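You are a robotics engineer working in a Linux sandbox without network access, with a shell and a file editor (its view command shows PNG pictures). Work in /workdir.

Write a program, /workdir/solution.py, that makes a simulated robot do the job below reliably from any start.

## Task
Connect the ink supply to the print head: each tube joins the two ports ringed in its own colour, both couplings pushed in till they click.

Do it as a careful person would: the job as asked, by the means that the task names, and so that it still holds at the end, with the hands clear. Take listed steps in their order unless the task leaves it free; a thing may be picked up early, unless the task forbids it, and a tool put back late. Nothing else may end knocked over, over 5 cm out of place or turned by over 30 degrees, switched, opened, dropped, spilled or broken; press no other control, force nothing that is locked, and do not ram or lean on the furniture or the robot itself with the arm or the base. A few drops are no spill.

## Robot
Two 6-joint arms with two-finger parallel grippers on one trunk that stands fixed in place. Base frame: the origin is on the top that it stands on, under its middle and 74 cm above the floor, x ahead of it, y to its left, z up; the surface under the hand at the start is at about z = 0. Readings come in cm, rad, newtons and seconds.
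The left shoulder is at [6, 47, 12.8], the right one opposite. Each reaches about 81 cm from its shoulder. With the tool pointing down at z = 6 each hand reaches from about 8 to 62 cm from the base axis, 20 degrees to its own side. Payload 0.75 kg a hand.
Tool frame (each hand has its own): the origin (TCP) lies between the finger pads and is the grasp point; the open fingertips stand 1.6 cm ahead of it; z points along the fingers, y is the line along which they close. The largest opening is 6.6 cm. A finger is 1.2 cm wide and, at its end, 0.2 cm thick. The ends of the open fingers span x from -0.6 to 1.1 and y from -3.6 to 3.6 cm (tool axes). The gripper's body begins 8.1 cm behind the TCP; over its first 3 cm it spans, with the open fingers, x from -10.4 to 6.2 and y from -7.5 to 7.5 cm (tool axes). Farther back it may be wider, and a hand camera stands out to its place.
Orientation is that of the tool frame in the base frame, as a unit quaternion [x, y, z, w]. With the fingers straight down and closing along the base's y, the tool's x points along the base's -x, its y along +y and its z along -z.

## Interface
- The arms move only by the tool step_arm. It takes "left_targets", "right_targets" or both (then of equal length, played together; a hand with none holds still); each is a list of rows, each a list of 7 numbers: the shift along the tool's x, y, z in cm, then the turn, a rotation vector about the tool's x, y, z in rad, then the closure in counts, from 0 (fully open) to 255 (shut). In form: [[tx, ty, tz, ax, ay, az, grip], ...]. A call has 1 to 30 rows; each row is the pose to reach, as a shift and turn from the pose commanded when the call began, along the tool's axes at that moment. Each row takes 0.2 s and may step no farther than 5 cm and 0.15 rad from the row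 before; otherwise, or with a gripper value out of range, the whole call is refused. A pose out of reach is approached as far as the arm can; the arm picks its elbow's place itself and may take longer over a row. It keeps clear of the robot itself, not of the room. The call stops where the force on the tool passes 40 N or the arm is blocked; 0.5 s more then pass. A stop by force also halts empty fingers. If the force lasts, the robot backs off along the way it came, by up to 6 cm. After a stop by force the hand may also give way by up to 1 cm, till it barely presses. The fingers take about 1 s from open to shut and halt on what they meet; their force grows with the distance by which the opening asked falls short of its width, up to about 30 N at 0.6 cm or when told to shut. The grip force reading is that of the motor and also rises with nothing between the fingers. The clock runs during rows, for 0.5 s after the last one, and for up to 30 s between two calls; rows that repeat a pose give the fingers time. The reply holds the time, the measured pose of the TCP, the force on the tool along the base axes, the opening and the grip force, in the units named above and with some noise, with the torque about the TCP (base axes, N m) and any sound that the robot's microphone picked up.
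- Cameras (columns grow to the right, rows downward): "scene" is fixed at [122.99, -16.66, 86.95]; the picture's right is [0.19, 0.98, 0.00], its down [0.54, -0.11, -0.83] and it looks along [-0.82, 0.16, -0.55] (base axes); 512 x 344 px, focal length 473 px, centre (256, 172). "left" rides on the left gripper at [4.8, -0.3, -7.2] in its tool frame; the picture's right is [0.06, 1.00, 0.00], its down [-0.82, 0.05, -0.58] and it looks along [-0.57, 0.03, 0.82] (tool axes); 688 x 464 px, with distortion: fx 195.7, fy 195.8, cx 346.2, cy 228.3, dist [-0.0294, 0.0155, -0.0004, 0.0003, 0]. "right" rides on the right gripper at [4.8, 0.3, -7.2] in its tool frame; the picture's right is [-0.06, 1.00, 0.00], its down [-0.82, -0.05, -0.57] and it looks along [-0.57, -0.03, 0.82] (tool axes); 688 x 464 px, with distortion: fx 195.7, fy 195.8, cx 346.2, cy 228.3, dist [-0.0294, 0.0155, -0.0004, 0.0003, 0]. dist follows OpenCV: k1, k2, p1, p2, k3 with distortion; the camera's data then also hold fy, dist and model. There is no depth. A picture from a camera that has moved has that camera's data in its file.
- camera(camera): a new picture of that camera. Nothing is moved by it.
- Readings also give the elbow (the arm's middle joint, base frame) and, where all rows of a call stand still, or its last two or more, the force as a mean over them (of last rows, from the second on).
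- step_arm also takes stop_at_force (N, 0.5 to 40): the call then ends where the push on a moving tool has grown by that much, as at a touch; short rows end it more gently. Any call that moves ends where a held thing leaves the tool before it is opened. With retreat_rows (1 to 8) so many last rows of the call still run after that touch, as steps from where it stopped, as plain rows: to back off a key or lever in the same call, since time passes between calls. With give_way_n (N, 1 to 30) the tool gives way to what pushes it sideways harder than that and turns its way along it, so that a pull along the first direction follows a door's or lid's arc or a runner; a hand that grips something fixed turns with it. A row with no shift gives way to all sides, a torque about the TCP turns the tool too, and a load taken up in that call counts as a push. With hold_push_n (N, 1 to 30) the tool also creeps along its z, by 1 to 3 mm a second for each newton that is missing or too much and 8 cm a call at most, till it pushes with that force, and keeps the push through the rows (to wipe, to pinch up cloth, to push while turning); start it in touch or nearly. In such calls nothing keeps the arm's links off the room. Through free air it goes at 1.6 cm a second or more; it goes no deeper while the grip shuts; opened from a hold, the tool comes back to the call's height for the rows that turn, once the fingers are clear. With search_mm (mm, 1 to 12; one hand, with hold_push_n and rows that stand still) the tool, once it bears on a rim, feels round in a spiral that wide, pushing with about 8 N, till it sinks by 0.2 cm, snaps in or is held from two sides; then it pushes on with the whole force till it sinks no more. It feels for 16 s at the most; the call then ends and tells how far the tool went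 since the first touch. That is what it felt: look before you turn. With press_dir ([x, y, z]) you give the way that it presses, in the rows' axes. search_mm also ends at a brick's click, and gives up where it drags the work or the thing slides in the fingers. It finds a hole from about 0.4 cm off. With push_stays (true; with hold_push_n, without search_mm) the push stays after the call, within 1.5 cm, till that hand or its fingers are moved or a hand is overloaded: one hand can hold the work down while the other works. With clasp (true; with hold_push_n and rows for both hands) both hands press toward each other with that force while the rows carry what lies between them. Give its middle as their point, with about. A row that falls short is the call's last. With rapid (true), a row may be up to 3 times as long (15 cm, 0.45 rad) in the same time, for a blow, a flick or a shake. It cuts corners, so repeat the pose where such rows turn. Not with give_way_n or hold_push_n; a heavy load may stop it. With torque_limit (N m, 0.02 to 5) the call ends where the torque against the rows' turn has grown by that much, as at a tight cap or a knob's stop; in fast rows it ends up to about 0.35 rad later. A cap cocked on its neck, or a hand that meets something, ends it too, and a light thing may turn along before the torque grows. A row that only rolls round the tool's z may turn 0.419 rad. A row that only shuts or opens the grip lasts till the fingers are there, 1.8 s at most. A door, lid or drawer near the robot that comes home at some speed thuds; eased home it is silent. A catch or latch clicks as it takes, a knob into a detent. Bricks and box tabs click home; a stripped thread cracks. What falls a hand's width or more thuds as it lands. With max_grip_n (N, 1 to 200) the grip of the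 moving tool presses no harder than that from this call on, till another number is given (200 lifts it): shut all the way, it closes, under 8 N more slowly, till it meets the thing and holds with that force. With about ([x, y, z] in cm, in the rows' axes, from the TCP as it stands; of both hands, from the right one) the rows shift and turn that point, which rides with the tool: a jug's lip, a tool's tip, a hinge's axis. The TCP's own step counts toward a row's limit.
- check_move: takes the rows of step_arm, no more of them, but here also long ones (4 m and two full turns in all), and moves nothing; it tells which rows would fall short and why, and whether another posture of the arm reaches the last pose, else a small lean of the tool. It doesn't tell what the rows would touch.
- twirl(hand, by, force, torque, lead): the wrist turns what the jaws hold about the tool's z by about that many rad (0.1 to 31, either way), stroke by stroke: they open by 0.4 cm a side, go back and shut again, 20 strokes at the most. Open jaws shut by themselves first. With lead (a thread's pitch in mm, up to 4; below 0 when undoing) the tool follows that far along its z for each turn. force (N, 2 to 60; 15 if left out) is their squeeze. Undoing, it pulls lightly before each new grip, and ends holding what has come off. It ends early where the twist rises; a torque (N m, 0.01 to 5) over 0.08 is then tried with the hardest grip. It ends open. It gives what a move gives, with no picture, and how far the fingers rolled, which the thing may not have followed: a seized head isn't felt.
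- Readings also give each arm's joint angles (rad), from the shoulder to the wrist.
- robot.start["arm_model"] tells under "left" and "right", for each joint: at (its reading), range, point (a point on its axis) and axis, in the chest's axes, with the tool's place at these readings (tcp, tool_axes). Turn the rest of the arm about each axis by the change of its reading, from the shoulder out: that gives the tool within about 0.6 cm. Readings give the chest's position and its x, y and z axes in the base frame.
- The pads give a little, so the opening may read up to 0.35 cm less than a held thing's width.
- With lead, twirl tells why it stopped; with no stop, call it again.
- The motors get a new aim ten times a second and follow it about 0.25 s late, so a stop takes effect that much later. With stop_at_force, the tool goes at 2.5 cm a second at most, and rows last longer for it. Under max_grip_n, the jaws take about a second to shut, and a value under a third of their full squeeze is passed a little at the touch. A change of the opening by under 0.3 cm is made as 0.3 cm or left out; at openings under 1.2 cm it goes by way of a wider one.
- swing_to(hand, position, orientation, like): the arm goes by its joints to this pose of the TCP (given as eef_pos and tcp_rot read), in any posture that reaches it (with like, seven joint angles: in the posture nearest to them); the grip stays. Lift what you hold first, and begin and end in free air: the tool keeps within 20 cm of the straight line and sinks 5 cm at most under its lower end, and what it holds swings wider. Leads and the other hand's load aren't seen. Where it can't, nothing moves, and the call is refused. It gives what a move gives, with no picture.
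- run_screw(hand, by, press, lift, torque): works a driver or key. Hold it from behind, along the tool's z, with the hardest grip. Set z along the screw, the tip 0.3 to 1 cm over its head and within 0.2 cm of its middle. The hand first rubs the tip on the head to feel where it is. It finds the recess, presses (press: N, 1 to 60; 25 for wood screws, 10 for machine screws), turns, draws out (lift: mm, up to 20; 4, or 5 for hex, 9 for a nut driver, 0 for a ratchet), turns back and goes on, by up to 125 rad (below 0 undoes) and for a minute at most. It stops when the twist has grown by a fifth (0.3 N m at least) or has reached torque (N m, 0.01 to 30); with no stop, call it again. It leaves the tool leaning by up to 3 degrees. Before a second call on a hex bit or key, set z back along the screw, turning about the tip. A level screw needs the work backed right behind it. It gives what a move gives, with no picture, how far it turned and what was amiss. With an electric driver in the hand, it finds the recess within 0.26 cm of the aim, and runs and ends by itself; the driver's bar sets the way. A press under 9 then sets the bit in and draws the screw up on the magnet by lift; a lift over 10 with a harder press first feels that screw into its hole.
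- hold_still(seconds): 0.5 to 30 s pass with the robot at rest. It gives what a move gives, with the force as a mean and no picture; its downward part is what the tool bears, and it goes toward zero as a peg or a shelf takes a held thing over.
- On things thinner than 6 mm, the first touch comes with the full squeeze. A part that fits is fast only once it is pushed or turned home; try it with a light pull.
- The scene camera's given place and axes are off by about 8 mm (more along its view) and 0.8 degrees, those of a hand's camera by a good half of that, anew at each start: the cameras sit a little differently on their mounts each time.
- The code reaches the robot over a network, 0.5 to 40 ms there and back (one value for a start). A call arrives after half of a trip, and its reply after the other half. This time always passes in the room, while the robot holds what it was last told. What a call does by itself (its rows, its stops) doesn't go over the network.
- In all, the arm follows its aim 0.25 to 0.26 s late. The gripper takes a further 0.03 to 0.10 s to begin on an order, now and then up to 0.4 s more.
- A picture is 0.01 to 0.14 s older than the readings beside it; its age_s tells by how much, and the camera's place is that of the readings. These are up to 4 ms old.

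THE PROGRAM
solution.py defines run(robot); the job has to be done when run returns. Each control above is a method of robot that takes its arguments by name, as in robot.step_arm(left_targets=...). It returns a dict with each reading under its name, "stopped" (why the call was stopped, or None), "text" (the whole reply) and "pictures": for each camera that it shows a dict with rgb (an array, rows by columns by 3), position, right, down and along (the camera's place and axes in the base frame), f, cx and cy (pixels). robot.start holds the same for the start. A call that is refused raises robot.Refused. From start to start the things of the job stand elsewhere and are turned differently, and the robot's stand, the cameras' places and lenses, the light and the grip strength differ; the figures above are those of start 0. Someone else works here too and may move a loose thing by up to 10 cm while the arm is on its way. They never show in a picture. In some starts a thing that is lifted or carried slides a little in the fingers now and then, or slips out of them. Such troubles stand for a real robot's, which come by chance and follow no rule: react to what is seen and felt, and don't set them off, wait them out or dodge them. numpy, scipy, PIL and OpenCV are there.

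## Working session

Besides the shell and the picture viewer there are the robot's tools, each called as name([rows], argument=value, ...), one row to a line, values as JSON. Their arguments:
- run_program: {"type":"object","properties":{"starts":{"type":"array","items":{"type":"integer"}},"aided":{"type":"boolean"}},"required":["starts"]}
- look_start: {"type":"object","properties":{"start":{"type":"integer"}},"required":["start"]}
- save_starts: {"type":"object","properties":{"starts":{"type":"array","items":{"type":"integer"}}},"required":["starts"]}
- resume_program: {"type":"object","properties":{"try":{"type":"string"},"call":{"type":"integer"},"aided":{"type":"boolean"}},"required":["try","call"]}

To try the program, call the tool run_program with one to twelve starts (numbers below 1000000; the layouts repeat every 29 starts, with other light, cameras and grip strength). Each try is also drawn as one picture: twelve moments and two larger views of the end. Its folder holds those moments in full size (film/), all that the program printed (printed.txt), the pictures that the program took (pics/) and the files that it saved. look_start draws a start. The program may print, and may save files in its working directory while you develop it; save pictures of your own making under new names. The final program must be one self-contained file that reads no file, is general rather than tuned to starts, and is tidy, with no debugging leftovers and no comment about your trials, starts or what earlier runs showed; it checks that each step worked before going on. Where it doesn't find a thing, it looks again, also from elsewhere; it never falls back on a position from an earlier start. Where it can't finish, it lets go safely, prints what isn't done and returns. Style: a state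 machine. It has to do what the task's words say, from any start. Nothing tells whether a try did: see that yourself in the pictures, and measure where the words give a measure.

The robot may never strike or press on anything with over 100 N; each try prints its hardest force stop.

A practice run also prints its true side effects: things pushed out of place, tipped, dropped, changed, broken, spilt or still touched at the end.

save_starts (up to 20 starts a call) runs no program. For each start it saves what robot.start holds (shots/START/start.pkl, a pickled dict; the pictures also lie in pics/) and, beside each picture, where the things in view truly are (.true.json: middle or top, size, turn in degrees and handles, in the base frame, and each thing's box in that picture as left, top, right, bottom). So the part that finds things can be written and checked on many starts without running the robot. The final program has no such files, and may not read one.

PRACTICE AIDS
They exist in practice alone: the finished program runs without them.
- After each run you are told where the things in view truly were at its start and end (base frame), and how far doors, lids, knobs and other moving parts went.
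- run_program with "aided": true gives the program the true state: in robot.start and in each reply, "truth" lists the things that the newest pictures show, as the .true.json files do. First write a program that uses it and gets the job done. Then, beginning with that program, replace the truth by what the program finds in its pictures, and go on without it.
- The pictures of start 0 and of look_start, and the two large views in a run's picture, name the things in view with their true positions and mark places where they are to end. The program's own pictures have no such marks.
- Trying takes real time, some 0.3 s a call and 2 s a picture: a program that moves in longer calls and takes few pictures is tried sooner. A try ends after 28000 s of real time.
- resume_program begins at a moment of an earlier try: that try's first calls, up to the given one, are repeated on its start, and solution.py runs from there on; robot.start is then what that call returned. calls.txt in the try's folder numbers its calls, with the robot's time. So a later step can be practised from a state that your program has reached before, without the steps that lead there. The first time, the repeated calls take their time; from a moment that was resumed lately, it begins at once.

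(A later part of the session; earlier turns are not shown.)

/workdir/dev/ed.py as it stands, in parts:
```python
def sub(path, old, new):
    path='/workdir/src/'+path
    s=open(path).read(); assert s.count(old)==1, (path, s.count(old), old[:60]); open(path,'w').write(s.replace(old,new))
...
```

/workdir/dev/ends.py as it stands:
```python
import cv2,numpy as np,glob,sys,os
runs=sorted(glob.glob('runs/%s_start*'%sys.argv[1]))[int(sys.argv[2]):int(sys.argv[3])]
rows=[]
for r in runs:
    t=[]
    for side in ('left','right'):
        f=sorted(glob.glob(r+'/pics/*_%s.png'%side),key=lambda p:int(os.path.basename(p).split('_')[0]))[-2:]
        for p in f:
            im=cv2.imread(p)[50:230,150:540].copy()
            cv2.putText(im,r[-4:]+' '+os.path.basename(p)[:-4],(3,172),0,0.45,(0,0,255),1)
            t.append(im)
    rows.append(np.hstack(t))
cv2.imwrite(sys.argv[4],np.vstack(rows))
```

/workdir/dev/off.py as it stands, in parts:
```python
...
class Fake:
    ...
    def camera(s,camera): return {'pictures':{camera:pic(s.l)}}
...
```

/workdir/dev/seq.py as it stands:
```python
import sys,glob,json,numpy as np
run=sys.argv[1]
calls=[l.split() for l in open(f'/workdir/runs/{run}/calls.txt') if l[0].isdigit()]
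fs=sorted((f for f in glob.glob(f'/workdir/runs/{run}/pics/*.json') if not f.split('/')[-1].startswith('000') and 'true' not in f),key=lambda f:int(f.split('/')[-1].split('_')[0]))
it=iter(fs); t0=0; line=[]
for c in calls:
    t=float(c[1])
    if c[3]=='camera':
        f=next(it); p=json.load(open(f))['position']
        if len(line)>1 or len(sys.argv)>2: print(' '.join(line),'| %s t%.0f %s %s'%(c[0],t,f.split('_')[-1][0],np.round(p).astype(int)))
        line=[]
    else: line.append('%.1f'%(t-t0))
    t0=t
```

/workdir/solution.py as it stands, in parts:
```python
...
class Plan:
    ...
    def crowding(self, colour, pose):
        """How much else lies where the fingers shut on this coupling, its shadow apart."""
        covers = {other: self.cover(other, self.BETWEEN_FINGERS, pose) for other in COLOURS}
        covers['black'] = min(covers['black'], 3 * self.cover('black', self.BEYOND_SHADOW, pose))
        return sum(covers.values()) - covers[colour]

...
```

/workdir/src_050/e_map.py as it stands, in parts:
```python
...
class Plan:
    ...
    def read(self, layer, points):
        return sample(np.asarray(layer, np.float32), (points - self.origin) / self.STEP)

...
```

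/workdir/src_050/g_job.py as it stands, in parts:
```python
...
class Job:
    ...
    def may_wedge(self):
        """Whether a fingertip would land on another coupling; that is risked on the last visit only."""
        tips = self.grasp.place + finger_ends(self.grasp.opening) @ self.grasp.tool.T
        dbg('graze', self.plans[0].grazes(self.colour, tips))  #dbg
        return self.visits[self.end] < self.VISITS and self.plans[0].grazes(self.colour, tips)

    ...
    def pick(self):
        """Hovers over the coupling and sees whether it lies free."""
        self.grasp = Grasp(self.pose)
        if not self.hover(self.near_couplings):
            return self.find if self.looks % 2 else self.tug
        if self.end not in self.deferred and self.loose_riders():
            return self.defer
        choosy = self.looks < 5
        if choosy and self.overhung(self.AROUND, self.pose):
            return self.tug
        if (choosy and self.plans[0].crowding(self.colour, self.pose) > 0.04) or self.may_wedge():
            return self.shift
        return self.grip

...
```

View /workdir/v/m.png

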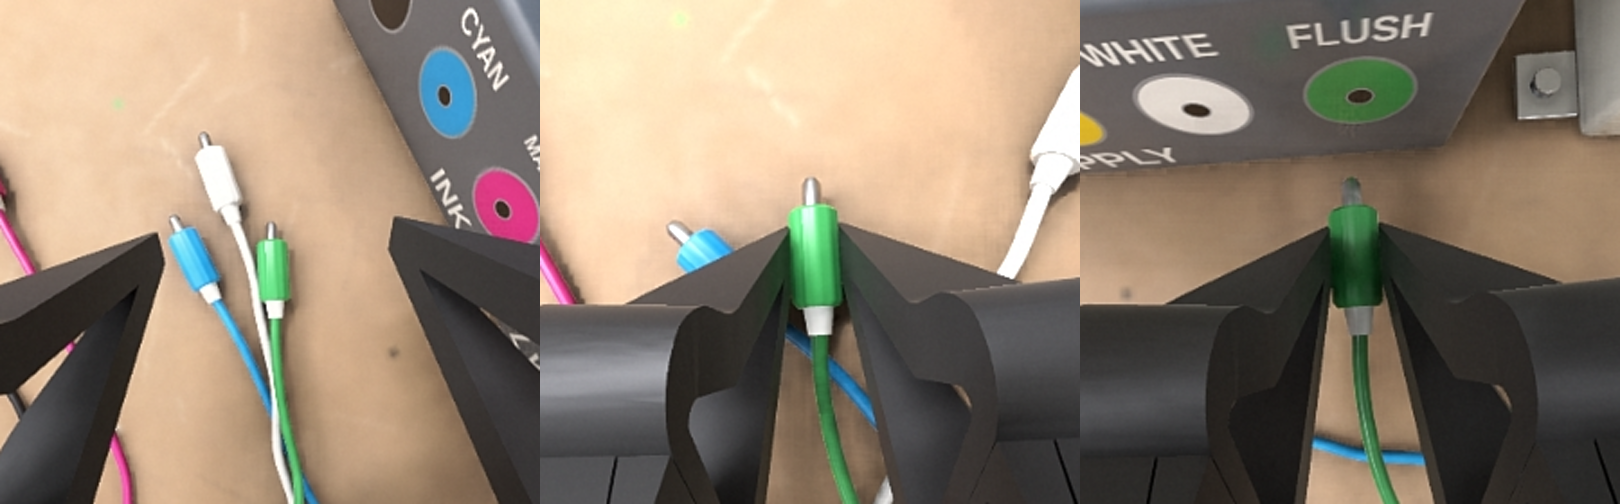

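```bash
cd /workdir; grep -n "def crowding" -A12 src/e_map.py; for r in runs/03[0-9]_*/ runs/04[0-9]_*/ runs/05[0-2]_*/; do [ -f $r/notes.txt ] && b=$(basename $r) && dev/odd.sh $b 2>/dev/null | grep -E " P c0\.[0-9]+ (\{graze False\} )?>grip" | sed "s/^/$b /" | cut -c1-170; done | awk '{for(i=1;i<=NF;i++) if($i ~ /^c0\./){c=substr($i,2)+0; if(c>0.04) print; break}}'; ls -d runs/03[0-9]_*/notes.txt runs/04[0-9]_*/notes.txt runs/05[0-2]_*/notes.txt | wc -l
cat > dev/probe2.py <<'E'
def run(robot):
    def show(tag, r):
        print(tag, r['right_eef_pos'], r['right_opening'], r['right_grip_force'], r['right_contact_force'], r['stopped'] and r['stopped'][:90])
    show('start', robot.start)
    def step(tag, rows, **kw):
        r = robot.step_arm(right_targets=rows, **kw); show(tag, r); return r
    VARIANT
    robot.camera(camera='right')
E
python3 - <<'E'
s=open('/workdir/dev/probe2.py').read()
open('/workdir/solution.py','w').write(s.replace('VARIANT',"""step('shut', [[0,0,-0.15,0,0,0,255]]*3)
    step('shut', [[0,0,0,0,0,0,255]])"""))
E
```

```text
131:    def crowding(self, colour, pose):
132-        """How much else lies where the fingers shut on this coupling, its shadow apart."""
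133-        covers = {other: self.cover(other, self.BETWEEN_FINGERS, pose) for other in COLOURS}
134-        covers['black'] = min(covers['black'], 3 * self.cover('black', self.BEYOND_SHADOW, pose))
135-        return sum(covers.values()) - covers[colour]
136-
137-    def grazes(self, colour, points):
138-        """Whether any of the points lies on or right beside a coupling of another colour."""
139-        bodies = [laid(self.BODY, pose) for other in COLOURS if other != colour
140-                  for _, pose in self.couplings(other)]
141-        return any(apart(body[:, None], points).min() < 0.55 for body in bodies)
142-
143-    def riders(self, colour, pose):
048_start7034 [437 536] L-blue 35,25,h183 P c0.07 {graze False} >grip took(-0.10,1.26) {dip 0.00 9.60} sight | 6:0.26 8:0.28 10:0.29 12:0.29 14:0.29 13:0.40 13:0.42 >back
049_start45 [359 482] R-blue 25,-15,h213 P c0.25 {graze False} >grip took(-0.32,1.40) {dip 0.00 4.80} sight | 13:1.03* OK
66
```

resume_program(try="051_start7056", call=229, aided=true)

```text
start 7056: the program ran to its end; ended at 314 s after 3 calls; force stops 0; side effects: il green tube a is still touched; il white tube is still touched; picture: runs/061_start7056/film.png
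truly, at the start (base frame, cm): yellow ink tube middle [38.7, 10.9, 0.3]; yellow coupling middle [42.1, -14.7, 0.7], turned 174.0 degrees; yellow coupling middle [35.7, 36.4, 0.7], turned -9.0 degrees; black ink tube middle [38.1, -4.7, 0.4]; black coupling middle [38.8, -30.8, 0.7], turned -178.0 degrees; black coupling middle [43.6, 20.1, 0.7], turned 93.0 degrees; green ink tube middle [24.4, 11.1, 0.4]; green coupling middle [18.0, -13.8, 0.7], turned 153.0 degrees; green coupling middle [24.1, 37.1, 0.7], turned 6.0 degrees; pink ink tube middle [33.4, -5.8, 0.3]; pink coupling middle [34.4, -32.1, 0.7], turned 2.0 degrees; pink coupling middle [32.2, 20.5, 0.7], turned -177.0 degrees; white ink tube middle [29.3, 6.4, 0.3]; white coupling middle [29.8, -19.8, 0.7], turned -166.0 degrees; white coupling middle [28.9, 32.7, 0.7], turned 1.0 degrees; blue ink tube middle [22.6, 1.3, 0.3]
truly, at the end (base frame, cm): yellow ink tube middle [38.7, 10.9, 0.3]; yellow coupling middle [42.1, -14.7, 0.7], turned 174.0 degrees; yellow coupling middle [35.7, 36.5, 0.7], turned -9.0 degrees; black ink tube middle [38.5, -4.6, 0.4]; black coupling middle [38.9, -30.8, 0.7], turned -179.0 degrees; black coupling middle [43.7, 20.5, 0.7], turned -22.0 degrees; green ink tube middle [28.5, 3.4, 1.1]; green coupling middle [24.0, -20.8, 0.8], turned 137.0 degrees; green coupling middle [17.2, 20.7, 4.0], turned -77.0 degrees; pink ink tube middle [35.7, -5.0, 0.3]; pink coupling middle [34.3, -31.2, 0.7], turned 1.0 degrees; pink coupling middle [34.4, 20.8, 0.7], turned -165.0 degrees; white ink tube middle [28.6, 0.2, 0.4]; white coupling middle [23.4, -25.3, 0.7], turned -12.0 degrees; white coupling middle [29.7, 26.3, 0.7], turned -178.0 degrees; blue ink tube middle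 [30.9, 2.8, 0.7]
start [24.21, -20.22, 1.71] 2.8 0.0 [0.2, 0.1, 0.2] stopped in row 7 (right hand): the force on the tool changed by as much as was asked; the 
shut [24.19, -20.27, 1.73] 1.43 32.9 [0.8, -1.1, -2.0] None
shut [24.13, -20.25, 1.74] 1.4 34.4 [2.0, 0.1, -1.7] None
```

```bash
cd /workdir; cp final_050.py solution.py; grep -n "BETWEEN_FINGERS =" src/e_map.py; python3 - <<'E'
import glob,re,numpy as np,collections
D=collections.defaultdict(list); meds=[]
for f in sorted(glob.glob('runs/03[1-9]_*/notes.txt')+glob.glob('runs/04[0-9]_*/notes.txt')+glob.glob('runs/05[0-2]_*/notes.txt')):
    cur=collections.defaultdict(list); side=None
    for l in open(f):
        w=l.split()
        if len(w)>3 and w[2]=='seat':
            s,sc=float(w[4]),float(w[5])
            if sc>4 and s>-0.17: cur[w[3]].append(s)
        if len(w)>2 and w[2]=='check':
            for c,v in cur.items():
                if len(v)>1: D[c].append(np.median(v[:2]))
            cur=collections.defaultdict(list)
for c,v in D.items():
    v=np.array(v); print(c,len(v),'med %.3f'%np.median(v),'p10 %.3f p90 %.3f'%tuple(np.percentile(v,[10,90])),np.sort(v)[-8:].round(2))
E
```

```text
31:    BETWEEN_FINGERS = patch((-1.5, 0.9), (0.85, 1.6))
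blue 94 med -0.050 p10 -0.070 p90 -0.020 [-0.02 -0.02 -0.02 -0.02 -0.01 -0.01 -0.01  0.15]
green 95 med -0.035 p10 -0.060 p90 0.015 [0.02 0.02 0.02 0.02 0.03 0.04 0.06 0.16]
yellow 93 med -0.035 p10 -0.070 p90 -0.002 [0.   0.   0.   0.02 0.02 0.02 0.04 0.04]
white 95 med 0.015 p10 -0.023 p90 0.080 [0.09 0.09 0.09 0.09 0.09 0.11 0.11 0.12]
black 95 med -0.050 p10 -0.085 p90 -0.010 [0.   0.   0.02 0.02 0.02 0.02 0.03 0.05]
pink 95 med -0.035 p10 -0.085 p90 -0.010 [0.   0.02 0.03 0.08 0.12 0.18 0.19 0.33]
```

```bash
cd /workdir; python3 - <<'E'
import sys; sys.path.insert(0,'dev')
from ed import sub
sub('g_job.py', """        if (choosy and self.plans[0].crowding(self.colour, self.pose) > 0.04) or self.may_wedge():
            return self.shift
""", """        # A tube that is squeezed in with the coupling may spring out and jolt the hand.
        last_resort = not choosy and self.visits[self.end] == self.VISITS
        crowded = self.plans[0].crowding(self.colour, self.pose) > (0.04 if choosy else 0.08)
        if (crowded and not last_resort) or self.may_wedge():
            return self.shift
""")
E
./build.sh final; grep -c "dbg" solution.py; awk 'length>110' solution.py | wc -l; python3 -m py_compile solution.py && cp solution.py final_062.py && rm -rf src_062 && cp -r src src_062; diff final_050.py solution.py; grep -n "visits\[" solution.py
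```

```text
1782 solution.py
0
0
1577c1577,1580
<         if (choosy and self.plans[0].crowding(self.colour, self.pose) > 0.04) or self.may_wedge():
---
>         # A tube that is squeezed in with the coupling may spring out and jolt the hand.
>         last_resort = not choosy and self.visits[self.end] == self.VISITS
>         crowded = self.plans[0].crowding(self.colour, self.pose) > (0.04 if choosy else 0.08)
>         if (crowded and not last_resort) or self.may_wedge():
1175:        return self.visits[end], self.order.index(colour), not exposed, side != self.side
1200:        return self.visits[self.end] < self.VISITS and self.plans[0].grazes(self.colour, tips)
1483:                    if end not in self.room.home and self.visits[end] < self.VISITS]
1487:            self.visits[side, self.colour] += 1
1578:        last_resort = not choosy and self.visits[self.end] == self.VISITS
1615:        self.visits[self.end] -= 1
1695:        self.visits[self.other_side, self.colour] = 0
1742:                self.visits[self.end] = self.VISITS
1761:        self.visits[self.end] = min(self.visits[self.end], self.VISITS - 1)
```

run_program(starts=[7060,7061,7062,7063,7064,7065,7066,7067,7068,7069,7070,7085])

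```text
start 7060: the program ran to its end; ended at 731 s after 565 calls; force stops 0; side effects: none; picture: runs/062_start7060/film.png
truly, at the start (base frame, cm): yellow ink tube middle [42.3, 4.5, 0.3]; yellow coupling middle [41.1, -21.7, 0.7], turned 177.0 degrees; yellow coupling middle [43.6, 30.8, 0.7], turned -3.0 degrees; black ink tube middle [36.5, -8.3, 0.3]; black coupling middle [35.2, -34.5, 0.7], turned 177.0 degrees; black coupling middle [37.8, 18.0, 0.7], turned -3.0 degrees; green ink tube middle [32.6, 8.3, 0.3]; green coupling middle [33.5, -17.9, 0.7], turned -178.0 degrees; green coupling middle [31.7, 34.6, 0.7], turned -177.0 degrees; pink ink tube middle [20.6, 8.6, 0.3]; pink coupling middle [19.2, -17.7, 0.7], turned -3.0 degrees; pink coupling middle [22.0, 34.8, 0.7], turned 177.0 degrees; white ink tube middle [25.3, -1.1, 0.4]; white coupling middle [20.1, -26.8, 0.7], turned -11.0 degrees; white coupling middle [31.0, 24.4, 0.7], turned 169.0 degrees; blue ink tube middle [27.2, 2.4, 0.3]
truly, at the end (base frame, cm): yellow ink tube middle [26.6, 4.9, 2.9]; yellow coupling middle [17.2, -14.2, 4.0], turned 4.0 degrees; yellow coupling middle [17.2, 24.5, 4.0], turned 90.0 degrees; black ink tube middle [27.2, -9.1, 2.5]; black coupling middle [17.2, -27.8, 4.0], turned 92.0 degrees; black coupling middle [17.2, 9.3, 4.0], turned 85.0 degrees; green ink tube middle [29.5, 7.2, 1.7]; green coupling middle [17.2, -5.3, 4.0], turned -109.0 degrees; green coupling middle [17.2, 20.7, 4.0], turned 91.0 degrees; pink ink tube middle [29.2, -4.1, 1.7]; pink coupling middle [17.2, -18.7, 4.0], turned -122.0 degrees; pink coupling middle [17.2, 5.5, 4.0], turned -89.0 degrees; white ink tube middle [29.1, -0.7, 1.7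]; white coupling middle [17.2, -9.8, 4.0], turned -91.0 degrees; white coupling middle [17.2, 13.1, 4.0], turned 89.0 degrees; blue ink tube middle [25.4, -3.2, 1.7]

start 7061: the program ran to its end; ended at 638 s after 490 calls; force stops 0; side effects: none; picture: runs/062_start7061/film.png
truly, at the start (base frame, cm): yellow ink tube middle [40.9, 3.4, 0.3]; yellow coupling middle [42.9, -22.8, 0.7], turned -175.0 degrees; yellow coupling middle [38.6, 29.6, 0.7], turned 9.0 degrees; black ink tube middle [37.0, -4.6, 0.3]; black coupling middle [36.0, -30.9, 0.7], turned 177.0 degrees; black coupling middle [35.3, 21.5, 0.7], turned 12.0 degrees; green ink tube middle [32.7, 13.3, 0.3]; green coupling middle [32.8, -12.8, 0.7], turned 175.0 degrees; green coupling middle [29.9, 39.4, 0.7], turned 7.0 degrees; pink ink tube middle [30.3, -4.6, 0.3]; pink coupling middle [30.2, -30.9, 0.7], turned 0.0 degrees; pink coupling middle [30.4, 21.6, 0.7], turned 180.0 degrees; white ink tube middle [20.0, 9.1, 0.3]; white coupling middle [20.7, -17.2, 0.7], turned -165.0 degrees; white coupling middle [19.2, 35.4, 0.7], turned 1.0 degrees; blue ink tube middle [27.2, 2.3, 0.3]
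truly, at the end (base frame, cm): yellow ink tube middle [26.6, 5.0, 2.9]; yellow coupling middle [17.2, -14.3, 4.0], turned -87.0 degrees; yellow coupling middle [17.2, 24.5, 4.0], turned 88.0 degrees; black ink tube middle [27.1, -9.1, 2.5]; black coupling middle [17.2, -27.7, 4.0], turned 90.0 degrees; black coupling middle [17.2, 9.3, 4.0], turned 11.0 degrees; green ink tube middle [29.6, 7.4, 1.8]; green coupling middle [17.2, -5.3, 4.0], turned 102.0 degrees; green coupling middle [17.2, 20.7, 4.0], turned 88.0 degrees; pink ink tube middle [29.7, -6.2, 1.7]; pink coupling middle [17.2, -18.8, 4.0], turned 94.0 degrees; pink coupling middle [17.2, 5.5, 4.0], turned -90.0 degrees; white ink tube middle [29.9, 1.6, 1.6]; white coupling middle [17.2, -9.8, 4.0], turned 92.0 degrees; white coupling middle [17.2, 13.1, 4.0], turned 88.0 degrees; blue ink tube middle [25.4, -3.3, 1.6]

start 7062: the program ran to its end; ended at 831 s after 625 calls; force stops 0; side effects: none; picture: runs/062_start7062/film.png
truly, at the start (base frame, cm): yellow ink tube middle [42.3, 12.7, 0.3]; yellow coupling middle [43.7, -13.6, 0.7], turned -177.0 degrees; yellow coupling middle [41.0, 38.9, 0.7], turned 3.0 degrees; black ink tube middle [38.8, 0.3, 0.3]; black coupling middle [38.4, -26.0, 0.7], turned 179.0 degrees; black coupling middle [39.3, 26.5, 0.7], turned -1.0 degrees; green ink tube middle [34.1, 5.1, 0.3]; green coupling middle [34.6, -21.2, 0.7], turned -179.0 degrees; green coupling middle [33.7, 31.3, 0.7], turned -178.0 degrees; pink ink tube middle [22.1, 3.6, 0.5]; pink coupling middle [16.9, -21.9, 0.7], turned 177.0 degrees; pink coupling middle [24.7, 29.0, 0.7], turned 14.0 degrees; white ink tube middle [21.8, 10.4, 0.4]; white coupling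 middle [24.7, -15.6, 0.7], turned 180.0 degrees; white coupling middle [21.6, 36.1, 0.7], turned -15.0 degrees; blue ink tube middle [21.6, -2.8, 0.3]
truly, at the end (base frame, cm): yellow ink tube middle [26.3, 4.1, 3.0]; yellow coupling middle [17.2, -14.3, 4.0], turned 90.0 degrees; yellow coupling middle [17.2, 24.5, 4.0], turned 89.0 degrees; black ink tube middle [26.2, -7.8, 2.8]; black coupling middle [17.2, -27.7, 4.0], turned -82.0 degrees; black coupling middle [17.3, 9.3, 4.0], turned 96.0 degrees; green ink tube middle [29.6, 7.9, 1.7]; green coupling middle [17.2, -5.3, 3.9], turned 103.0 degrees; green coupling middle [17.2, 20.7, 4.0], turned -81.0 degrees; pink ink tube middle [29.3, -5.8, 1.6]; pink coupling middle [17.2, -18.8, 4.0], turned 91.0 degrees; pink coupling middle [17.2, 5.5, 4.0], turned -85.0 degrees; white ink tube middle [29.4, 0.9, 1.9]; white coupling middle [17.2, -9.8, 4.0], turned -93.0 degrees; white coupling middle [17.2, 13.1, 4.0], turned -89.0 degrees; blue ink tube middle [25.6, -3.2, 1.5]

start 7063: the program ran to its end; ended at 887 s after 660 calls; force stops 0; side effects: none; picture: runs/062_start7063/film.png
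truly, at the start (base frame, cm): yellow ink tube middle [40.3, 8.1, 0.3]; yellow coupling middle [43.1, -18.1, 0.7], turned -174.0 degrees; yellow coupling middle [37.7, 34.2, 0.7], turned 6.0 degrees; black ink tube middle [37.1, -9.0, 0.3]; black coupling middle [36.4, -35.3, 0.7], turned 178.0 degrees; black coupling middle [38.0, 17.2, 0.7], turned -2.0 degrees; green ink tube middle [33.7, 3.9, 0.3]; green coupling middle [35.7, -22.3, 0.7], turned -20.0 degrees; green coupling middle [31.7, 30.1, 0.7], turned -175.0 degrees; pink ink tube middle [23.5, -12.2, 0.3]; pink coupling middle [24.5, -38.5, 0.7], turned 2.0 degrees; pink coupling middle [22.3, 14.0, 0.7], turned -177.0 degrees; white ink tube middle [27.2, 16.6, 0.3]; white coupling middle [26.6, -9.7, 0.7], turned -38.0 degrees; white coupling middle [27.7, 42.8, 0.7], turned -2.0 degrees; blue ink tube middle [23.5, 10.2, 0.3]
truly, at the end (base frame, cm): yellow ink tube middle [26.6, 5.0, 2.9]; yellow coupling middle [17.2, -14.3, 4.0], turned 111.0 degrees; yellow coupling middle [17.2, 24.5, 4.0], turned 91.0 degrees; black ink tube middle [27.2, -9.3, 2.6]; black coupling middle [17.2, -27.7, 4.0], turned 93.0 degrees; black coupling middle [17.2, 9.3, 4.0], turned 88.0 degrees; green ink tube middle [29.6, 7.5, 1.8]; green coupling middle [17.2, -5.2, 4.0], turned 96.0 degrees; green coupling middle [17.2, 20.7, 4.0], turned 91.0 degrees; pink ink tube middle [29.5, -5.9, 1.6]; pink coupling middle [17.2, -18.7, 4.0], turned 92.0 degrees; pink coupling middle [17.2, 5.5, 4.0], turned -58.0 degrees; white ink tube middle [29.9, 1.3, 1.8]; white coupling middle [17.2, -9.8, 4.0], turned 92.0 degrees; white coupling middle [17.2, 13.1, 4.0], turned -84.0 degrees; blue ink tube middle [25.4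, -3.1, 2.3]

start 7064: the program ran to its end; ended at 764 s after 573 calls; force stops 0; side effects: none; picture: runs/062_start7064/film.png
truly, at the start (base frame, cm): yellow ink tube middle [40.9, 4.4, 0.3]; yellow coupling middle [43.7, -21.8, 0.7], turned -174.0 degrees; yellow coupling middle [38.1, 30.5, 0.7], turned 6.0 degrees; black ink tube middle [36.0, -5.4, 0.3]; black coupling middle [34.8, -31.7, 0.7], turned 176.0 degrees; black coupling middle [37.3, 20.8, 0.7], turned -3.0 degrees; green ink tube middle [34.4, 2.1, 0.3]; green coupling middle [34.1, -24.2, 0.7], turned 178.0 degrees; green coupling middle [34.7, 28.4, 0.7], turned 0.0 degrees; pink ink tube middle [23.4, -9.4, 0.3]; pink coupling middle [24.5, -35.7, 0.7], turned 0.0 degrees; pink coupling middle [22.4, 16.9, 0.7], turned -178.0 degrees; white ink tube middle [18.1, 8.9, 0.3]; white coupling middle [20.4, -17.3, 0.7], turned -162.0 degrees; white coupling middle [15.7, 35.0, 0.7], turned 5.0 degrees; blue ink tube middle [26.6, 0.6, 0.4]
truly, at the end (base frame, cm): yellow ink tube middle [26.6, 4.9, 3.0]; yellow coupling middle [17.2, -14.3, 4.0], turned 42.0 degrees; yellow coupling middle [17.2, 24.5, 4.0], turned 92.0 degrees; black ink tube middle [27.2, -9.1, 2.6]; black coupling middle [17.2, -27.8, 4.0], turned 83.0 degrees; black coupling middle [17.2, 9.3, 4.0], turned 86.0 degrees; green ink tube middle [29.6, 7.2, 1.9]; green coupling middle [17.2, -5.3, 4.0], turned 96.0 degrees; green coupling middle [17.2, 20.7, 4.0], turned 89.0 degrees; pink ink tube middle [29.7, -6.3, 1.8]; pink coupling middle [17.2, -18.8, 4.0], turned -91.0 degrees; pink coupling middle [17.2, 5.5, 4.0], turned 73.0 degrees; white ink tube middle [29.8, 1.9, 1.7];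 white coupling middle [17.2, -9.8, 4.0], turned -91.0 degrees; white coupling middle [17.2, 13.1, 4.0], turned -89.0 degrees; blue ink tube middle [25.3, -3.3, 1.6]

start 7065: the program ran to its end; ended at 876 s after 648 calls; force stops 0; side effects: none; picture: runs/062_start7065/film.png
truly, at the start (base frame, cm): yellow ink tube middle [40.6, 12.7, 0.3]; yellow coupling middle [41.6, -13.5, 0.7], turned -178.0 degrees; yellow coupling middle [39.6, 39.0, 0.7], turned 2.0 degrees; black ink tube middle [37.0, 0.2, 0.3]; black coupling middle [35.4, -26.0, 0.7], turned 177.0 degrees; black coupling middle [38.7, 26.4, 0.7], turned -4.0 degrees; green ink tube middle [35.2, 17.2, 0.3]; green coupling middle [34.0, -9.0, 0.7], turned 178.0 degrees; green coupling middle [36.4, 43.4, 0.7], turned 178.0 degrees; pink ink tube middle [21.7, -6.0, 0.3]; pink coupling middle [24.5, -32.2, 0.7], turned 6.0 degrees; pink coupling middle [18.8, 20.1, 0.7], turned -174.0 degrees; white ink tube middle [30.1, 7.4, 0.3]; white coupling middle [29.9, -18.9, 0.7], turned -167.0 degrees; white coupling middle [30.3, 33.7, 0.7], turned -1.0 degrees; blue ink tube middle [25.5, 12.3, 0.3]
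truly, at the end (base frame, cm): yellow ink tube middle [26.6, 9.9, 2.9]; yellow coupling middle [17.2, -9.3, 4.0], turned -91.0 degrees; yellow coupling middle [17.3, 29.5, 4.1], turned 99.0 degrees; black ink tube middle [27.2, -4.2, 2.5]; black coupling middle [17.2, -22.7, 4.0], turned 94.0 degrees; black coupling middle [17.2, 14.3, 4.0], turned 86.0 degrees; green ink tube middle [29.6, 12.4, 1.8]; green coupling middle [17.2, -0.3, 4.0], turned -110.0 degrees; green coupling middle [17.2, 25.7, 4.0], turned 90.0 degrees; pink ink tube middle [29.6, -1.4, 1.6]; pink coupling middle [17.2, -13.8, 4.0], turned 92.0 degrees; pink coupling middle [17.2, 10.5, 4.0], turned -92.0 degrees; white ink tube middle [29.9, 6.9, 1.7]; white coupling middle [17.2, -4.8, 4.0], turned -91.0 degrees; white coupling middle [17.2, 18.1, 4.0], turned 72.0 degrees; blue ink tube middle [25.3, 1.7, 1.7]

start 7066: the program ran to its end; ended at 684 s after 525 calls; force stops 0; side effects: none; picture: runs/062_start7066/film.png
truly, at the start (base frame, cm): yellow ink tube middle [41.7, 2.2, 0.3]; yellow coupling middle [41.6, -24.1, 0.7], turned 180.0 degrees; yellow coupling middle [42.0, 28.5, 0.7], turned -1.0 degrees; black ink tube middle [37.4, 0.8, 0.3]; black coupling middle [38.1, -25.5, 0.7], turned -178.0 degrees; black coupling middle [36.8, 27.1, 0.7], turned 1.0 degrees; green ink tube middle [34.3, 9.3, 0.3]; green coupling middle [34.1, -17.0, 0.7], turned 180.0 degrees; green coupling middle [34.4, 35.5, 0.7], turned -180.0 degrees; pink ink tube middle [28.0, -4.8, 0.3]; pink coupling middle [25.0, -30.9, 0.7], turned -7.0 degrees; pink coupling middle [30.9, 21.3, 0.7], turned 174.0 degrees; white ink tube middle [19.6, 11.6, 0.3]; white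 coupling middle [19.4, -14.7, 0.7], turned -167.0 degrees; white coupling middle [19.7, 37.9, 0.7], turned -1.0 degrees; blue ink tube middle [25.3, 8.7, 0.3]
truly, at the end (base frame, cm): yellow ink tube middle [26.6, 10.0, 2.8]; yellow coupling middle [17.2, -9.3, 4.0], turned 96.0 degrees; yellow coupling middle [17.2, 29.5, 4.0], turned 92.0 degrees; black ink tube middle [27.2, -4.1, 2.5]; black coupling middle [17.2, -22.7, 4.0], turned 90.0 degrees; black coupling middle [17.2, 14.3, 4.0], turned 84.0 degrees; green ink tube middle [29.6, 12.3, 1.7]; green coupling middle [17.2, -0.3, 4.0], turned -134.0 degrees; green coupling middle [17.3, 25.7, 4.0], turned 82.0 degrees; pink ink tube middle [29.6, -1.7, 1.7]; pink coupling middle [17.2, -13.8, 4.0], turned 91.0 degrees; pink coupling middle [17.2, 10.5, 4.0], turned 75.0 degrees; white ink tube middle [29.8, 6.4, 1.6]; white coupling middle [17.2, -4.8, 4.0], turned 90.0 degrees; white coupling middle [17.2, 18.1, 4.0], turned -89.0 degrees; blue ink tube middle [25.4, 1.7, 1.7]

start 7067: the program ran to its end; ended at 843 s after 613 calls; force stops 0; side effects: none; picture: runs/062_start7067/film.png
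truly, at the start (base frame, cm): yellow ink tube middle [42.6, 1.5, 0.3]; yellow coupling middle [42.7, -24.8, 0.7], turned -180.0 degrees; yellow coupling middle [42.5, 27.8, 0.7], turned 0.0 degrees; black ink tube middle [38.6, -8.7, 0.3]; black coupling middle [37.9, -34.9, 0.7], turned 179.0 degrees; black coupling middle [39.4, 17.6, 0.7], turned -2.0 degrees; green ink tube middle [26.8, 7.8, 0.4]; green coupling middle [17.6, -16.8, 0.7], turned 160.0 degrees; green coupling middle [37.8, 31.4, 0.7], turned 131.0 degrees; pink ink tube middle [30.7, -9.4, 0.3]; pink coupling middle [28.3, -35.4, 0.7], turned -4.0 degrees; pink coupling middle [37.4, 15.7, 0.7], turned 153.0 degrees; white ink tube middle [30.4, 13.3, 0.3]; white coupling middle [27.1, -12.8, 0.7], turned 175.0 degrees; white coupling middle [33.7, 39.3, 0.7], turned -8.0 degrees; blue ink tube middle [21.0, -5.3, 0.4]
truly, at the end (base frame, cm): yellow ink tube middle [26.6, 5.0, 2.9]; yellow coupling middle [17.2, -14.3, 4.0], turned 93.0 degrees; yellow coupling middle [17.3, 24.5, 3.9], turned 66.0 degrees; black ink tube middle [27.2, -8.8, 2.4]; black coupling middle [17.2, -27.7, 4.0], turned -90.0 degrees; black coupling middle [17.2, 9.3, 4.0], turned -90.0 degrees; green ink tube middle [29.1, 6.5, 1.7]; green coupling middle [17.2, -5.3, 4.0], turned -92.0 degrees; green coupling middle [17.2, 20.7, 4.0], turned 91.0 degrees; pink ink tube middle [28.2, -4.8, 1.8]; pink coupling middle [17.2, -18.8, 4.0], turned 89.0 degrees; pink coupling middle [17.2, 5.5, 4.0], turned 91.0 degrees; white ink tube middle [29.8, 1.5, 1.6]; white coupling middle [17.2, -9.8, 4.0], turned 151.0 degrees; white coupling middle [17.2, 13.1, 4.0], turned -89.0 degrees; blue ink tube middle [25.4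, -3.0, 1.7]

start 7068: the program ran to its end; ended at 665 s after 505 calls; force stops 0; side effects: none; picture: runs/062_start7068/film.png
truly, at the start (base frame, cm): yellow ink tube middle [44.3, 0.0, 0.3]; yellow coupling middle [44.2, -26.3, 0.7], turned 180.0 degrees; yellow coupling middle [44.5, 26.2, 0.7], turned 0.0 degrees; black ink tube middle [39.9, -4.4, 0.3]; black coupling middle [40.4, -30.7, 0.7], turned -179.0 degrees; black coupling middle [39.4, 21.9, 0.7], turned 1.0 degrees; green ink tube middle [30.0, 10.1, 0.5]; green coupling middle [34.9, -15.7, 0.7], turned -177.0 degrees; green coupling middle [24.5, 35.7, 0.7], turned 10.0 degrees; pink ink tube middle [29.5, -10.7, 0.3]; pink coupling middle [29.4, -37.0, 0.7], turned -1.0 degrees; pink coupling middle [30.4, 15.5, 0.7], turned 178.0 degrees; white ink tube middle [35.6, 10.3, 0.3]; white coupling middle [28.8, -14.8, 1.2], turned -148.0 degrees; white coupling middle [39.0, 36.3, 0.7], turned -8.0 degrees; blue ink tube middle [25.0, -4.0, 0.3]
truly, at the end (base frame, cm): yellow ink tube middle [26.6, 5.0, 2.9]; yellow coupling middle [17.2, -14.3, 4.0], turned -10.0 degrees; yellow coupling middle [17.2, 24.5, 4.0], turned 89.0 degrees; black ink tube middle [27.1, -9.2, 2.5]; black coupling middle [17.2, -27.8, 4.0], turned 97.0 degrees; black coupling middle [17.2, 9.3, 4.0], turned 99.0 degrees; green ink tube middle [29.6, 7.5, 1.7]; green coupling middle [17.2, -5.3, 4.0], turned 90.0 degrees; green coupling middle [17.2, 20.7, 4.0], turned 90.0 degrees; pink ink tube middle [29.7, -6.5, 1.7]; pink coupling middle [17.2, -18.8, 4.0], turned 92.0 degrees; pink coupling middle [17.2, 5.5, 4.0], turned -171.0 degrees; white ink tube middle [29.9, 1.3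, 1.8]; white coupling middle [17.2, -9.8, 4.0], turned -96.0 degrees; white coupling middle [17.2, 13.1, 4.0], turned 90.0 degrees; blue ink tube middle [25.4, -3.2, 1.7]

start 7069: the program ran to its end; ended at 710 s after 542 calls; force stops 1, the hardest at 42 N; side effects: none; picture: runs/062_start7069/film.png
truly, at the start (base frame, cm): yellow ink tube middle [44.0, -1.0, 0.3]; yellow coupling middle [43.8, -27.3, 0.7], turned 180.0 degrees; yellow coupling middle [44.4, 25.3, 0.7], turned -1.0 degrees; black ink tube middle [40.1, -2.5, 0.4]; black coupling middle [37.4, -27.8, 0.7], turned 157.0 degrees; black coupling middle [35.3, 22.9, 0.7], turned 16.0 degrees; green ink tube middle [34.9, 4.8, 0.3]; green coupling middle [37.7, -19.5, 0.7], turned 33.0 degrees; green coupling middle [39.3, 30.1, 0.7], turned 0.0 degrees; pink ink tube middle [30.7, -2.0, 0.3]; pink coupling middle [33.2, -28.1, 0.7], turned 7.0 degrees; pink coupling middle [29.7, 24.2, 0.7], turned -177.0 degrees; white ink tube middle [20.5, 8.0, 0.3]; white coupling middle [23.6, -17.8, 0.7], turned 112.0 degrees; white coupling middle [20.3, 34.3, 0.7], turned 1.0 degrees; blue ink tube middle [22.3, -6.6, 0.3]
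truly, at the end (base frame, cm): yellow ink tube middle [26.5, 5.0, 2.8]; yellow coupling middle [17.2, -14.3, 4.0], turned -87.0 degrees; yellow coupling middle [17.2, 24.5, 4.0], turned 85.0 degrees; black ink tube middle [27.3, -9.3, 2.4]; black coupling middle [17.2, -27.8, 4.0], turned 90.0 degrees; black coupling middle [17.2, 9.3, 4.1], turned 91.0 degrees; green ink tube middle [29.6, 7.9, 1.8]; green coupling middle [17.2, -5.3, 4.0], turned 91.0 degrees; green coupling middle [17.2, 20.7, 4.0], turned -87.0 degrees; pink ink tube middle [29.7, -6.4, 1.7]; pink coupling middle [17.2, -18.8, 4.0], turned 94.0 degrees; pink coupling middle [17.2, 5.5, 4.0], turned -87.0 degrees; white ink tube middle [29.8, 1.1, 1.6]; white coupling middle [17.2, -9.8, 4.0], turned 92.0 degrees; white coupling middle [17.2, 13.1, 4.0], turned -75.0 degrees; blue ink tube middle [25.4, -3.3, 1.7]

start 7070: the program ran to its end; ended at 694 s after 526 calls; force stops 0; side effects: none; picture: runs/062_start7070/film.png
truly, at the start (base frame, cm): yellow ink tube middle [43.7, 8.3, 0.3]; yellow coupling middle [43.9, -18.0, 0.7], turned -180.0 degrees; yellow coupling middle [43.7, 34.5, 0.7], turned 0.0 degrees; black ink tube middle [40.2, -1.5, 0.3]; black coupling middle [41.6, -27.8, 0.7], turned -177.0 degrees; black coupling middle [39.0, 24.7, 0.7], turned 3.0 degrees; green ink tube middle [34.9, 7.0, 0.3]; green coupling middle [34.0, -19.2, 0.7], turned 178.0 degrees; green coupling middle [35.9, 33.3, 0.7], turned 179.0 degrees; pink ink tube middle [27.9, -10.9, 0.3]; pink coupling middle [24.8, -37.0, 0.7], turned -7.0 degrees; pink coupling middle [30.3, 15.2, 0.7], turned 175.0 degrees; white ink tube middle [24.5, 7.0, 0.3]; white coupling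 middle [23.6, -18.9, 0.7], turned 167.0 degrees; white coupling middle [22.6, 33.1, 0.7], turned 179.0 degrees; blue ink tube middle [27.2, 10.5, 0.4]
truly, at the end (base frame, cm): yellow ink tube middle [26.6, 5.1, 2.9]; yellow coupling middle [17.2, -14.3, 4.0], turned 89.0 degrees; yellow coupling middle [17.2, 24.5, 4.0], turned 80.0 degrees; black ink tube middle [27.1, -9.2, 2.6]; black coupling middle [17.2, -27.7, 4.0], turned -61.0 degrees; black coupling middle [17.2, 9.3, 4.0], turned 92.0 degrees; green ink tube middle [29.5, 6.6, 1.9]; green coupling middle [17.2, -5.3, 4.0], turned 90.0 degrees; green coupling middle [17.2, 20.7, 4.0], turned 87.0 degrees; pink ink tube middle [29.7, -6.6, 1.7]; pink coupling middle [17.2, -18.8, 4.0], turned -100.0 degrees; pink coupling middle [17.2, 5.5, 4.0], turned 89.0 degrees; white ink tube middle [29.8, 1.6, 1.6]; white coupling middle [17.2, -9.8, 4.0], turned 91.0 degrees; white coupling middle [17.2, 13.1, 4.0], turned -71.0 degrees; blue ink tube middle [25.4, -3.2, 1.6]

start 7085: the program ran to its end; ended at 707 s after 542 calls; force stops 0; side effects: none; picture: runs/062_start7085/film.png
truly, at the start (base frame, cm): yellow ink tube middle [38.7, 10.9, 0.3]; yellow coupling middle [42.1, -14.7, 0.7], turned 174.0 degrees; yellow coupling middle [35.7, 36.4, 0.7], turned -9.0 degrees; black ink tube middle [38.1, -4.7, 0.4]; black coupling middle [38.8, -30.8, 0.7], turned -178.0 degrees; black coupling middle [43.6, 20.1, 0.7], turned 93.0 degrees; green ink tube middle [24.4, 11.1, 0.4]; green coupling middle [18.0, -13.8, 0.7], turned 153.0 degrees; green coupling middle [24.1, 37.1, 0.7], turned 6.0 degrees; pink ink tube middle [33.4, -5.8, 0.3]; pink coupling middle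 [34.4, -32.1, 0.7], turned 2.0 degrees; pink coupling middle [32.2, 20.5, 0.7], turned -177.0 degrees; white ink tube middle [29.3, 6.4, 0.3]; white coupling middle [29.8, -19.8, 0.7], turned -166.0 degrees; white coupling middle [28.9, 32.7, 0.7], turned 1.0 degrees; blue ink tube middle [22.6, 1.3, 0.3]
truly, at the end (base frame, cm): yellow ink tube middle [26.5, 5.0, 2.8]; yellow coupling middle [17.2, -14.2, 4.0], turned -97.0 degrees; yellow coupling middle [17.2, 24.5, 4.0], turned 89.0 degrees; black ink tube middle [27.2, -9.0, 2.5]; black coupling middle [17.2, -27.8, 4.0], turned 89.0 degrees; black coupling middle [17.2, 9.3, 4.0], turned 91.0 degrees; green ink tube middle [29.5, 7.2, 1.6]; green coupling middle [17.2, -5.3, 4.0], turned 93.0 degrees; green coupling middle [17.2, 20.7, 4.0], turned 86.0 degrees; pink ink tube middle [29.7, -6.4, 1.7]; pink coupling middle [17.2, -18.8, 4.0], turned 92.0 degrees; pink coupling middle [17.2, 5.5, 4.0], turned 83.0 degrees; white ink tube middle [29.9, 1.6, 1.7]; white coupling middle [17.3, -9.8, 4.0], turned -122.0 degrees; white coupling middle [17.2, 13.1, 4.0], turned -84.0 degrees; blue ink tube middle [25.5, -3.3, 1.7]
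```

```bash
cd /workdir; cmp solution.py final_062.py && echo "solution is final_062"; for r in runs/062_start*; do echo -n "${r: -4}:$(wc -c < $r/printed.txt) "; done; echo; python3 dev/ends.py 062 0 6 v/e1.png; python3 dev/ends.py 062 6 12 v/e2.png; python3 dev/seq.py 062_start7069
```

```text
solution is final_062
7060:0 7061:0 7062:0 7063:0 7064:0 7065:0 7066:0 7067:0 7068:0 7069:0 7070:0 7085:0 
2.4 1.9 | 3 t4 l [33 16 26]
3.9 1.2 2.1 1.1 1.5 1.2 2.1 1.1 4.2 2.3 | 34 t47 r [ 33 -15  25]
4.0 1.2 1.6 1.1 1.2 1.1 1.7 1.1 4.1 | 64 t86 r [ 34 -23  27]
1.5 1.1 1.3 0.8 1.3 1.7 1.2 0.9 1.1 5.0 | 79 t109 r [ 34 -23  27]
1.6 1.2 1.1 1.1 1.4 0.7 1.5 2.4 1.1 0.9 1.2 3.1 | 100 t136 r [ 35 -23  27]
2.4 1.9 | 105 t142 l [34 23 27]
1.5 1.1 1.4 0.7 1.3 1.6 1.1 1.3 1.2 4.3 | 120 t164 l [34 24 27]
1.5 1.1 1.1 1.4 0.7 1.5 2.0 1.1 1.8 1.1 4.7 | 140 t191 l [34 24 28]
1.4 2.1 1.1 0.7 | 153 t207 l [29 28 10]
1.5 4.7 1.2 | 157 t214 l [21 13 14]
1.1 1.2 1.1 1.1 1.1 1.2 1.1 1.1 0.9 1.0 1.3 2.6 2.0 | 171 t231 r [ 34 -23  27]
1.5 1.8 1.1 0.9 0.7 1.6 1.3 1.1 1.0 1.1 4.3 | 191 t258 r [ 34 -23  27]
1.4 1.1 1.2 0.7 0.9 1.1 2.4 | 203 t273 r [ 29 -29  15]
1.4 1.1 1.4 0.7 1.3 1.4 1.1 0.9 1.2 3.9 | 214 t287 r [ 34 -23  27]
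1.4 2.2 1.1 0.7 | 223 t298 r [ 29 -27  10]
1.5 3.9 1.1 | 227 t305 r [21 -9 13]
1.1 1.1 1.1 1.2 2.3 1.1 1.1 1.2 1.1 0.9 0.9 1.4 1.9 | 241 t322 r [ 34 -23  27]
1.5 2.3 1.1 0.8 | 250 t334 r [ 25 -27  10]
1.4 4.3 1.2 | 254 t340 r [ 21 -23  14]
1.1 1.2 1.1 1.1 1.1 1.2 1.1 1.1 0.9 1.0 1.3 2.1 2.0 | 268 t357 l [34 24 28]
1.5 2.2 1.1 0.7 | 277 t368 l [26 21 10]
1.7 3.7 1.1 | 281 t374 l [21 17 14]
1.2 1.1 1.2 1.1 1.1 1.1 1.2 1.1 0.9 0.9 1.4 1.7 | 294 t388 l [34 24 28]
1.2 2.2 1.1 0.7 | 303 t400 l [29 23 10]
1.4 4.2 1.1 | 307 t407 l [21  5 13]
1.2 1.1 1.1 1.1 1.2 1.1 1.1 1.2 0.9 0.9 1.3 3.0 1.9 | 321 t424 r [ 34 -23  27]
1.4 2.1 1.1 0.7 | 330 t436 r [ 32 -33  10]
1.4 4.1 1.2 | 334 t442 r [ 21 -18  13]
1.1 1.2 1.1 1.1 2.4 1.1 1.1 1.1 1.3 0.9 0.9 1.4 1.7 | 348 t459 r [ 34 -23  27]
1.2 2.4 1.1 0.7 | 357 t470 r [ 37 -27  10]
1.7 3.1 1.1 | 361 t476 r [ 21 -27  13]
1.2 1.1 1.1 1.2 1.1 2.3 1.2 2.3 1.1 1.2 1.1 1.1 0.9 1.0 1.3 1.9 2.0 | 379 t499 l [34 24 28]
1.5 1.1 1.3 0.8 1.3 1.5 1.2 1.3 1.1 4.0 | 396 t522 l [34 24 28]
1.3 2.2 1.1 0.8 | 405 t533 l [33 15 10]
1.7 3.6 1.1 | 409 t540 l [21  9 14]
1.2 1.1 1.1 1.1 1.2 2.3 1.1 2.4 1.1 1.1 1.1 1.2 1.1 0.9 1.0 1.3 2.0 | 427 t562 l [34 24 28]
1.4 2.2 1.1 0.8 | 436 t574 l [39 29 10]
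1.4 4.4 1.1 | 440 t581 l [21 20 13]
1.1 1.2 1.1 1.1 1.1 1.2 1.1 0.9 1.0 1.3 2.1 1.9 | 453 t596 r [ 34 -23  27]
1.4 2.3 1.1 0.7 | 462 t608 r [ 37 -21  10]
1.7 3.9 1.2 | 466 t614 r [21 -5 13]
1.1 1.1 1.2 1.1 1.1 1.2 1.1 1.1 1.1 1.0 0.9 1.3 2.2 | 480 t630 r [ 34 -23  28]
1.2 2.2 1.1 0.8 | 489 t641 r [ 43 -26  10]
1.4 4.2 1.1 | 493 t648 r [ 21 -14  13]
1.2 1.1 1.1 1.2 1.1 1.1 1.1 1.2 0.9 0.9 1.3 2.6 1.9 | 507 t665 l [34 24 28]
1.2 2.5 1.1 0.8 | 516 t676 l [44 24 10]
1.4 4.6 1.1 | 520 t684 l [21 24 13]
1.2 1.1 1.1 1.2 2.4 1.1 1.2 1.1 1.1 1.0 0.9 1.3 1.3 | 534 t700 l [25 19 21]
2.6 2.2 | 539 t706 r [ 25 -20  20]
```

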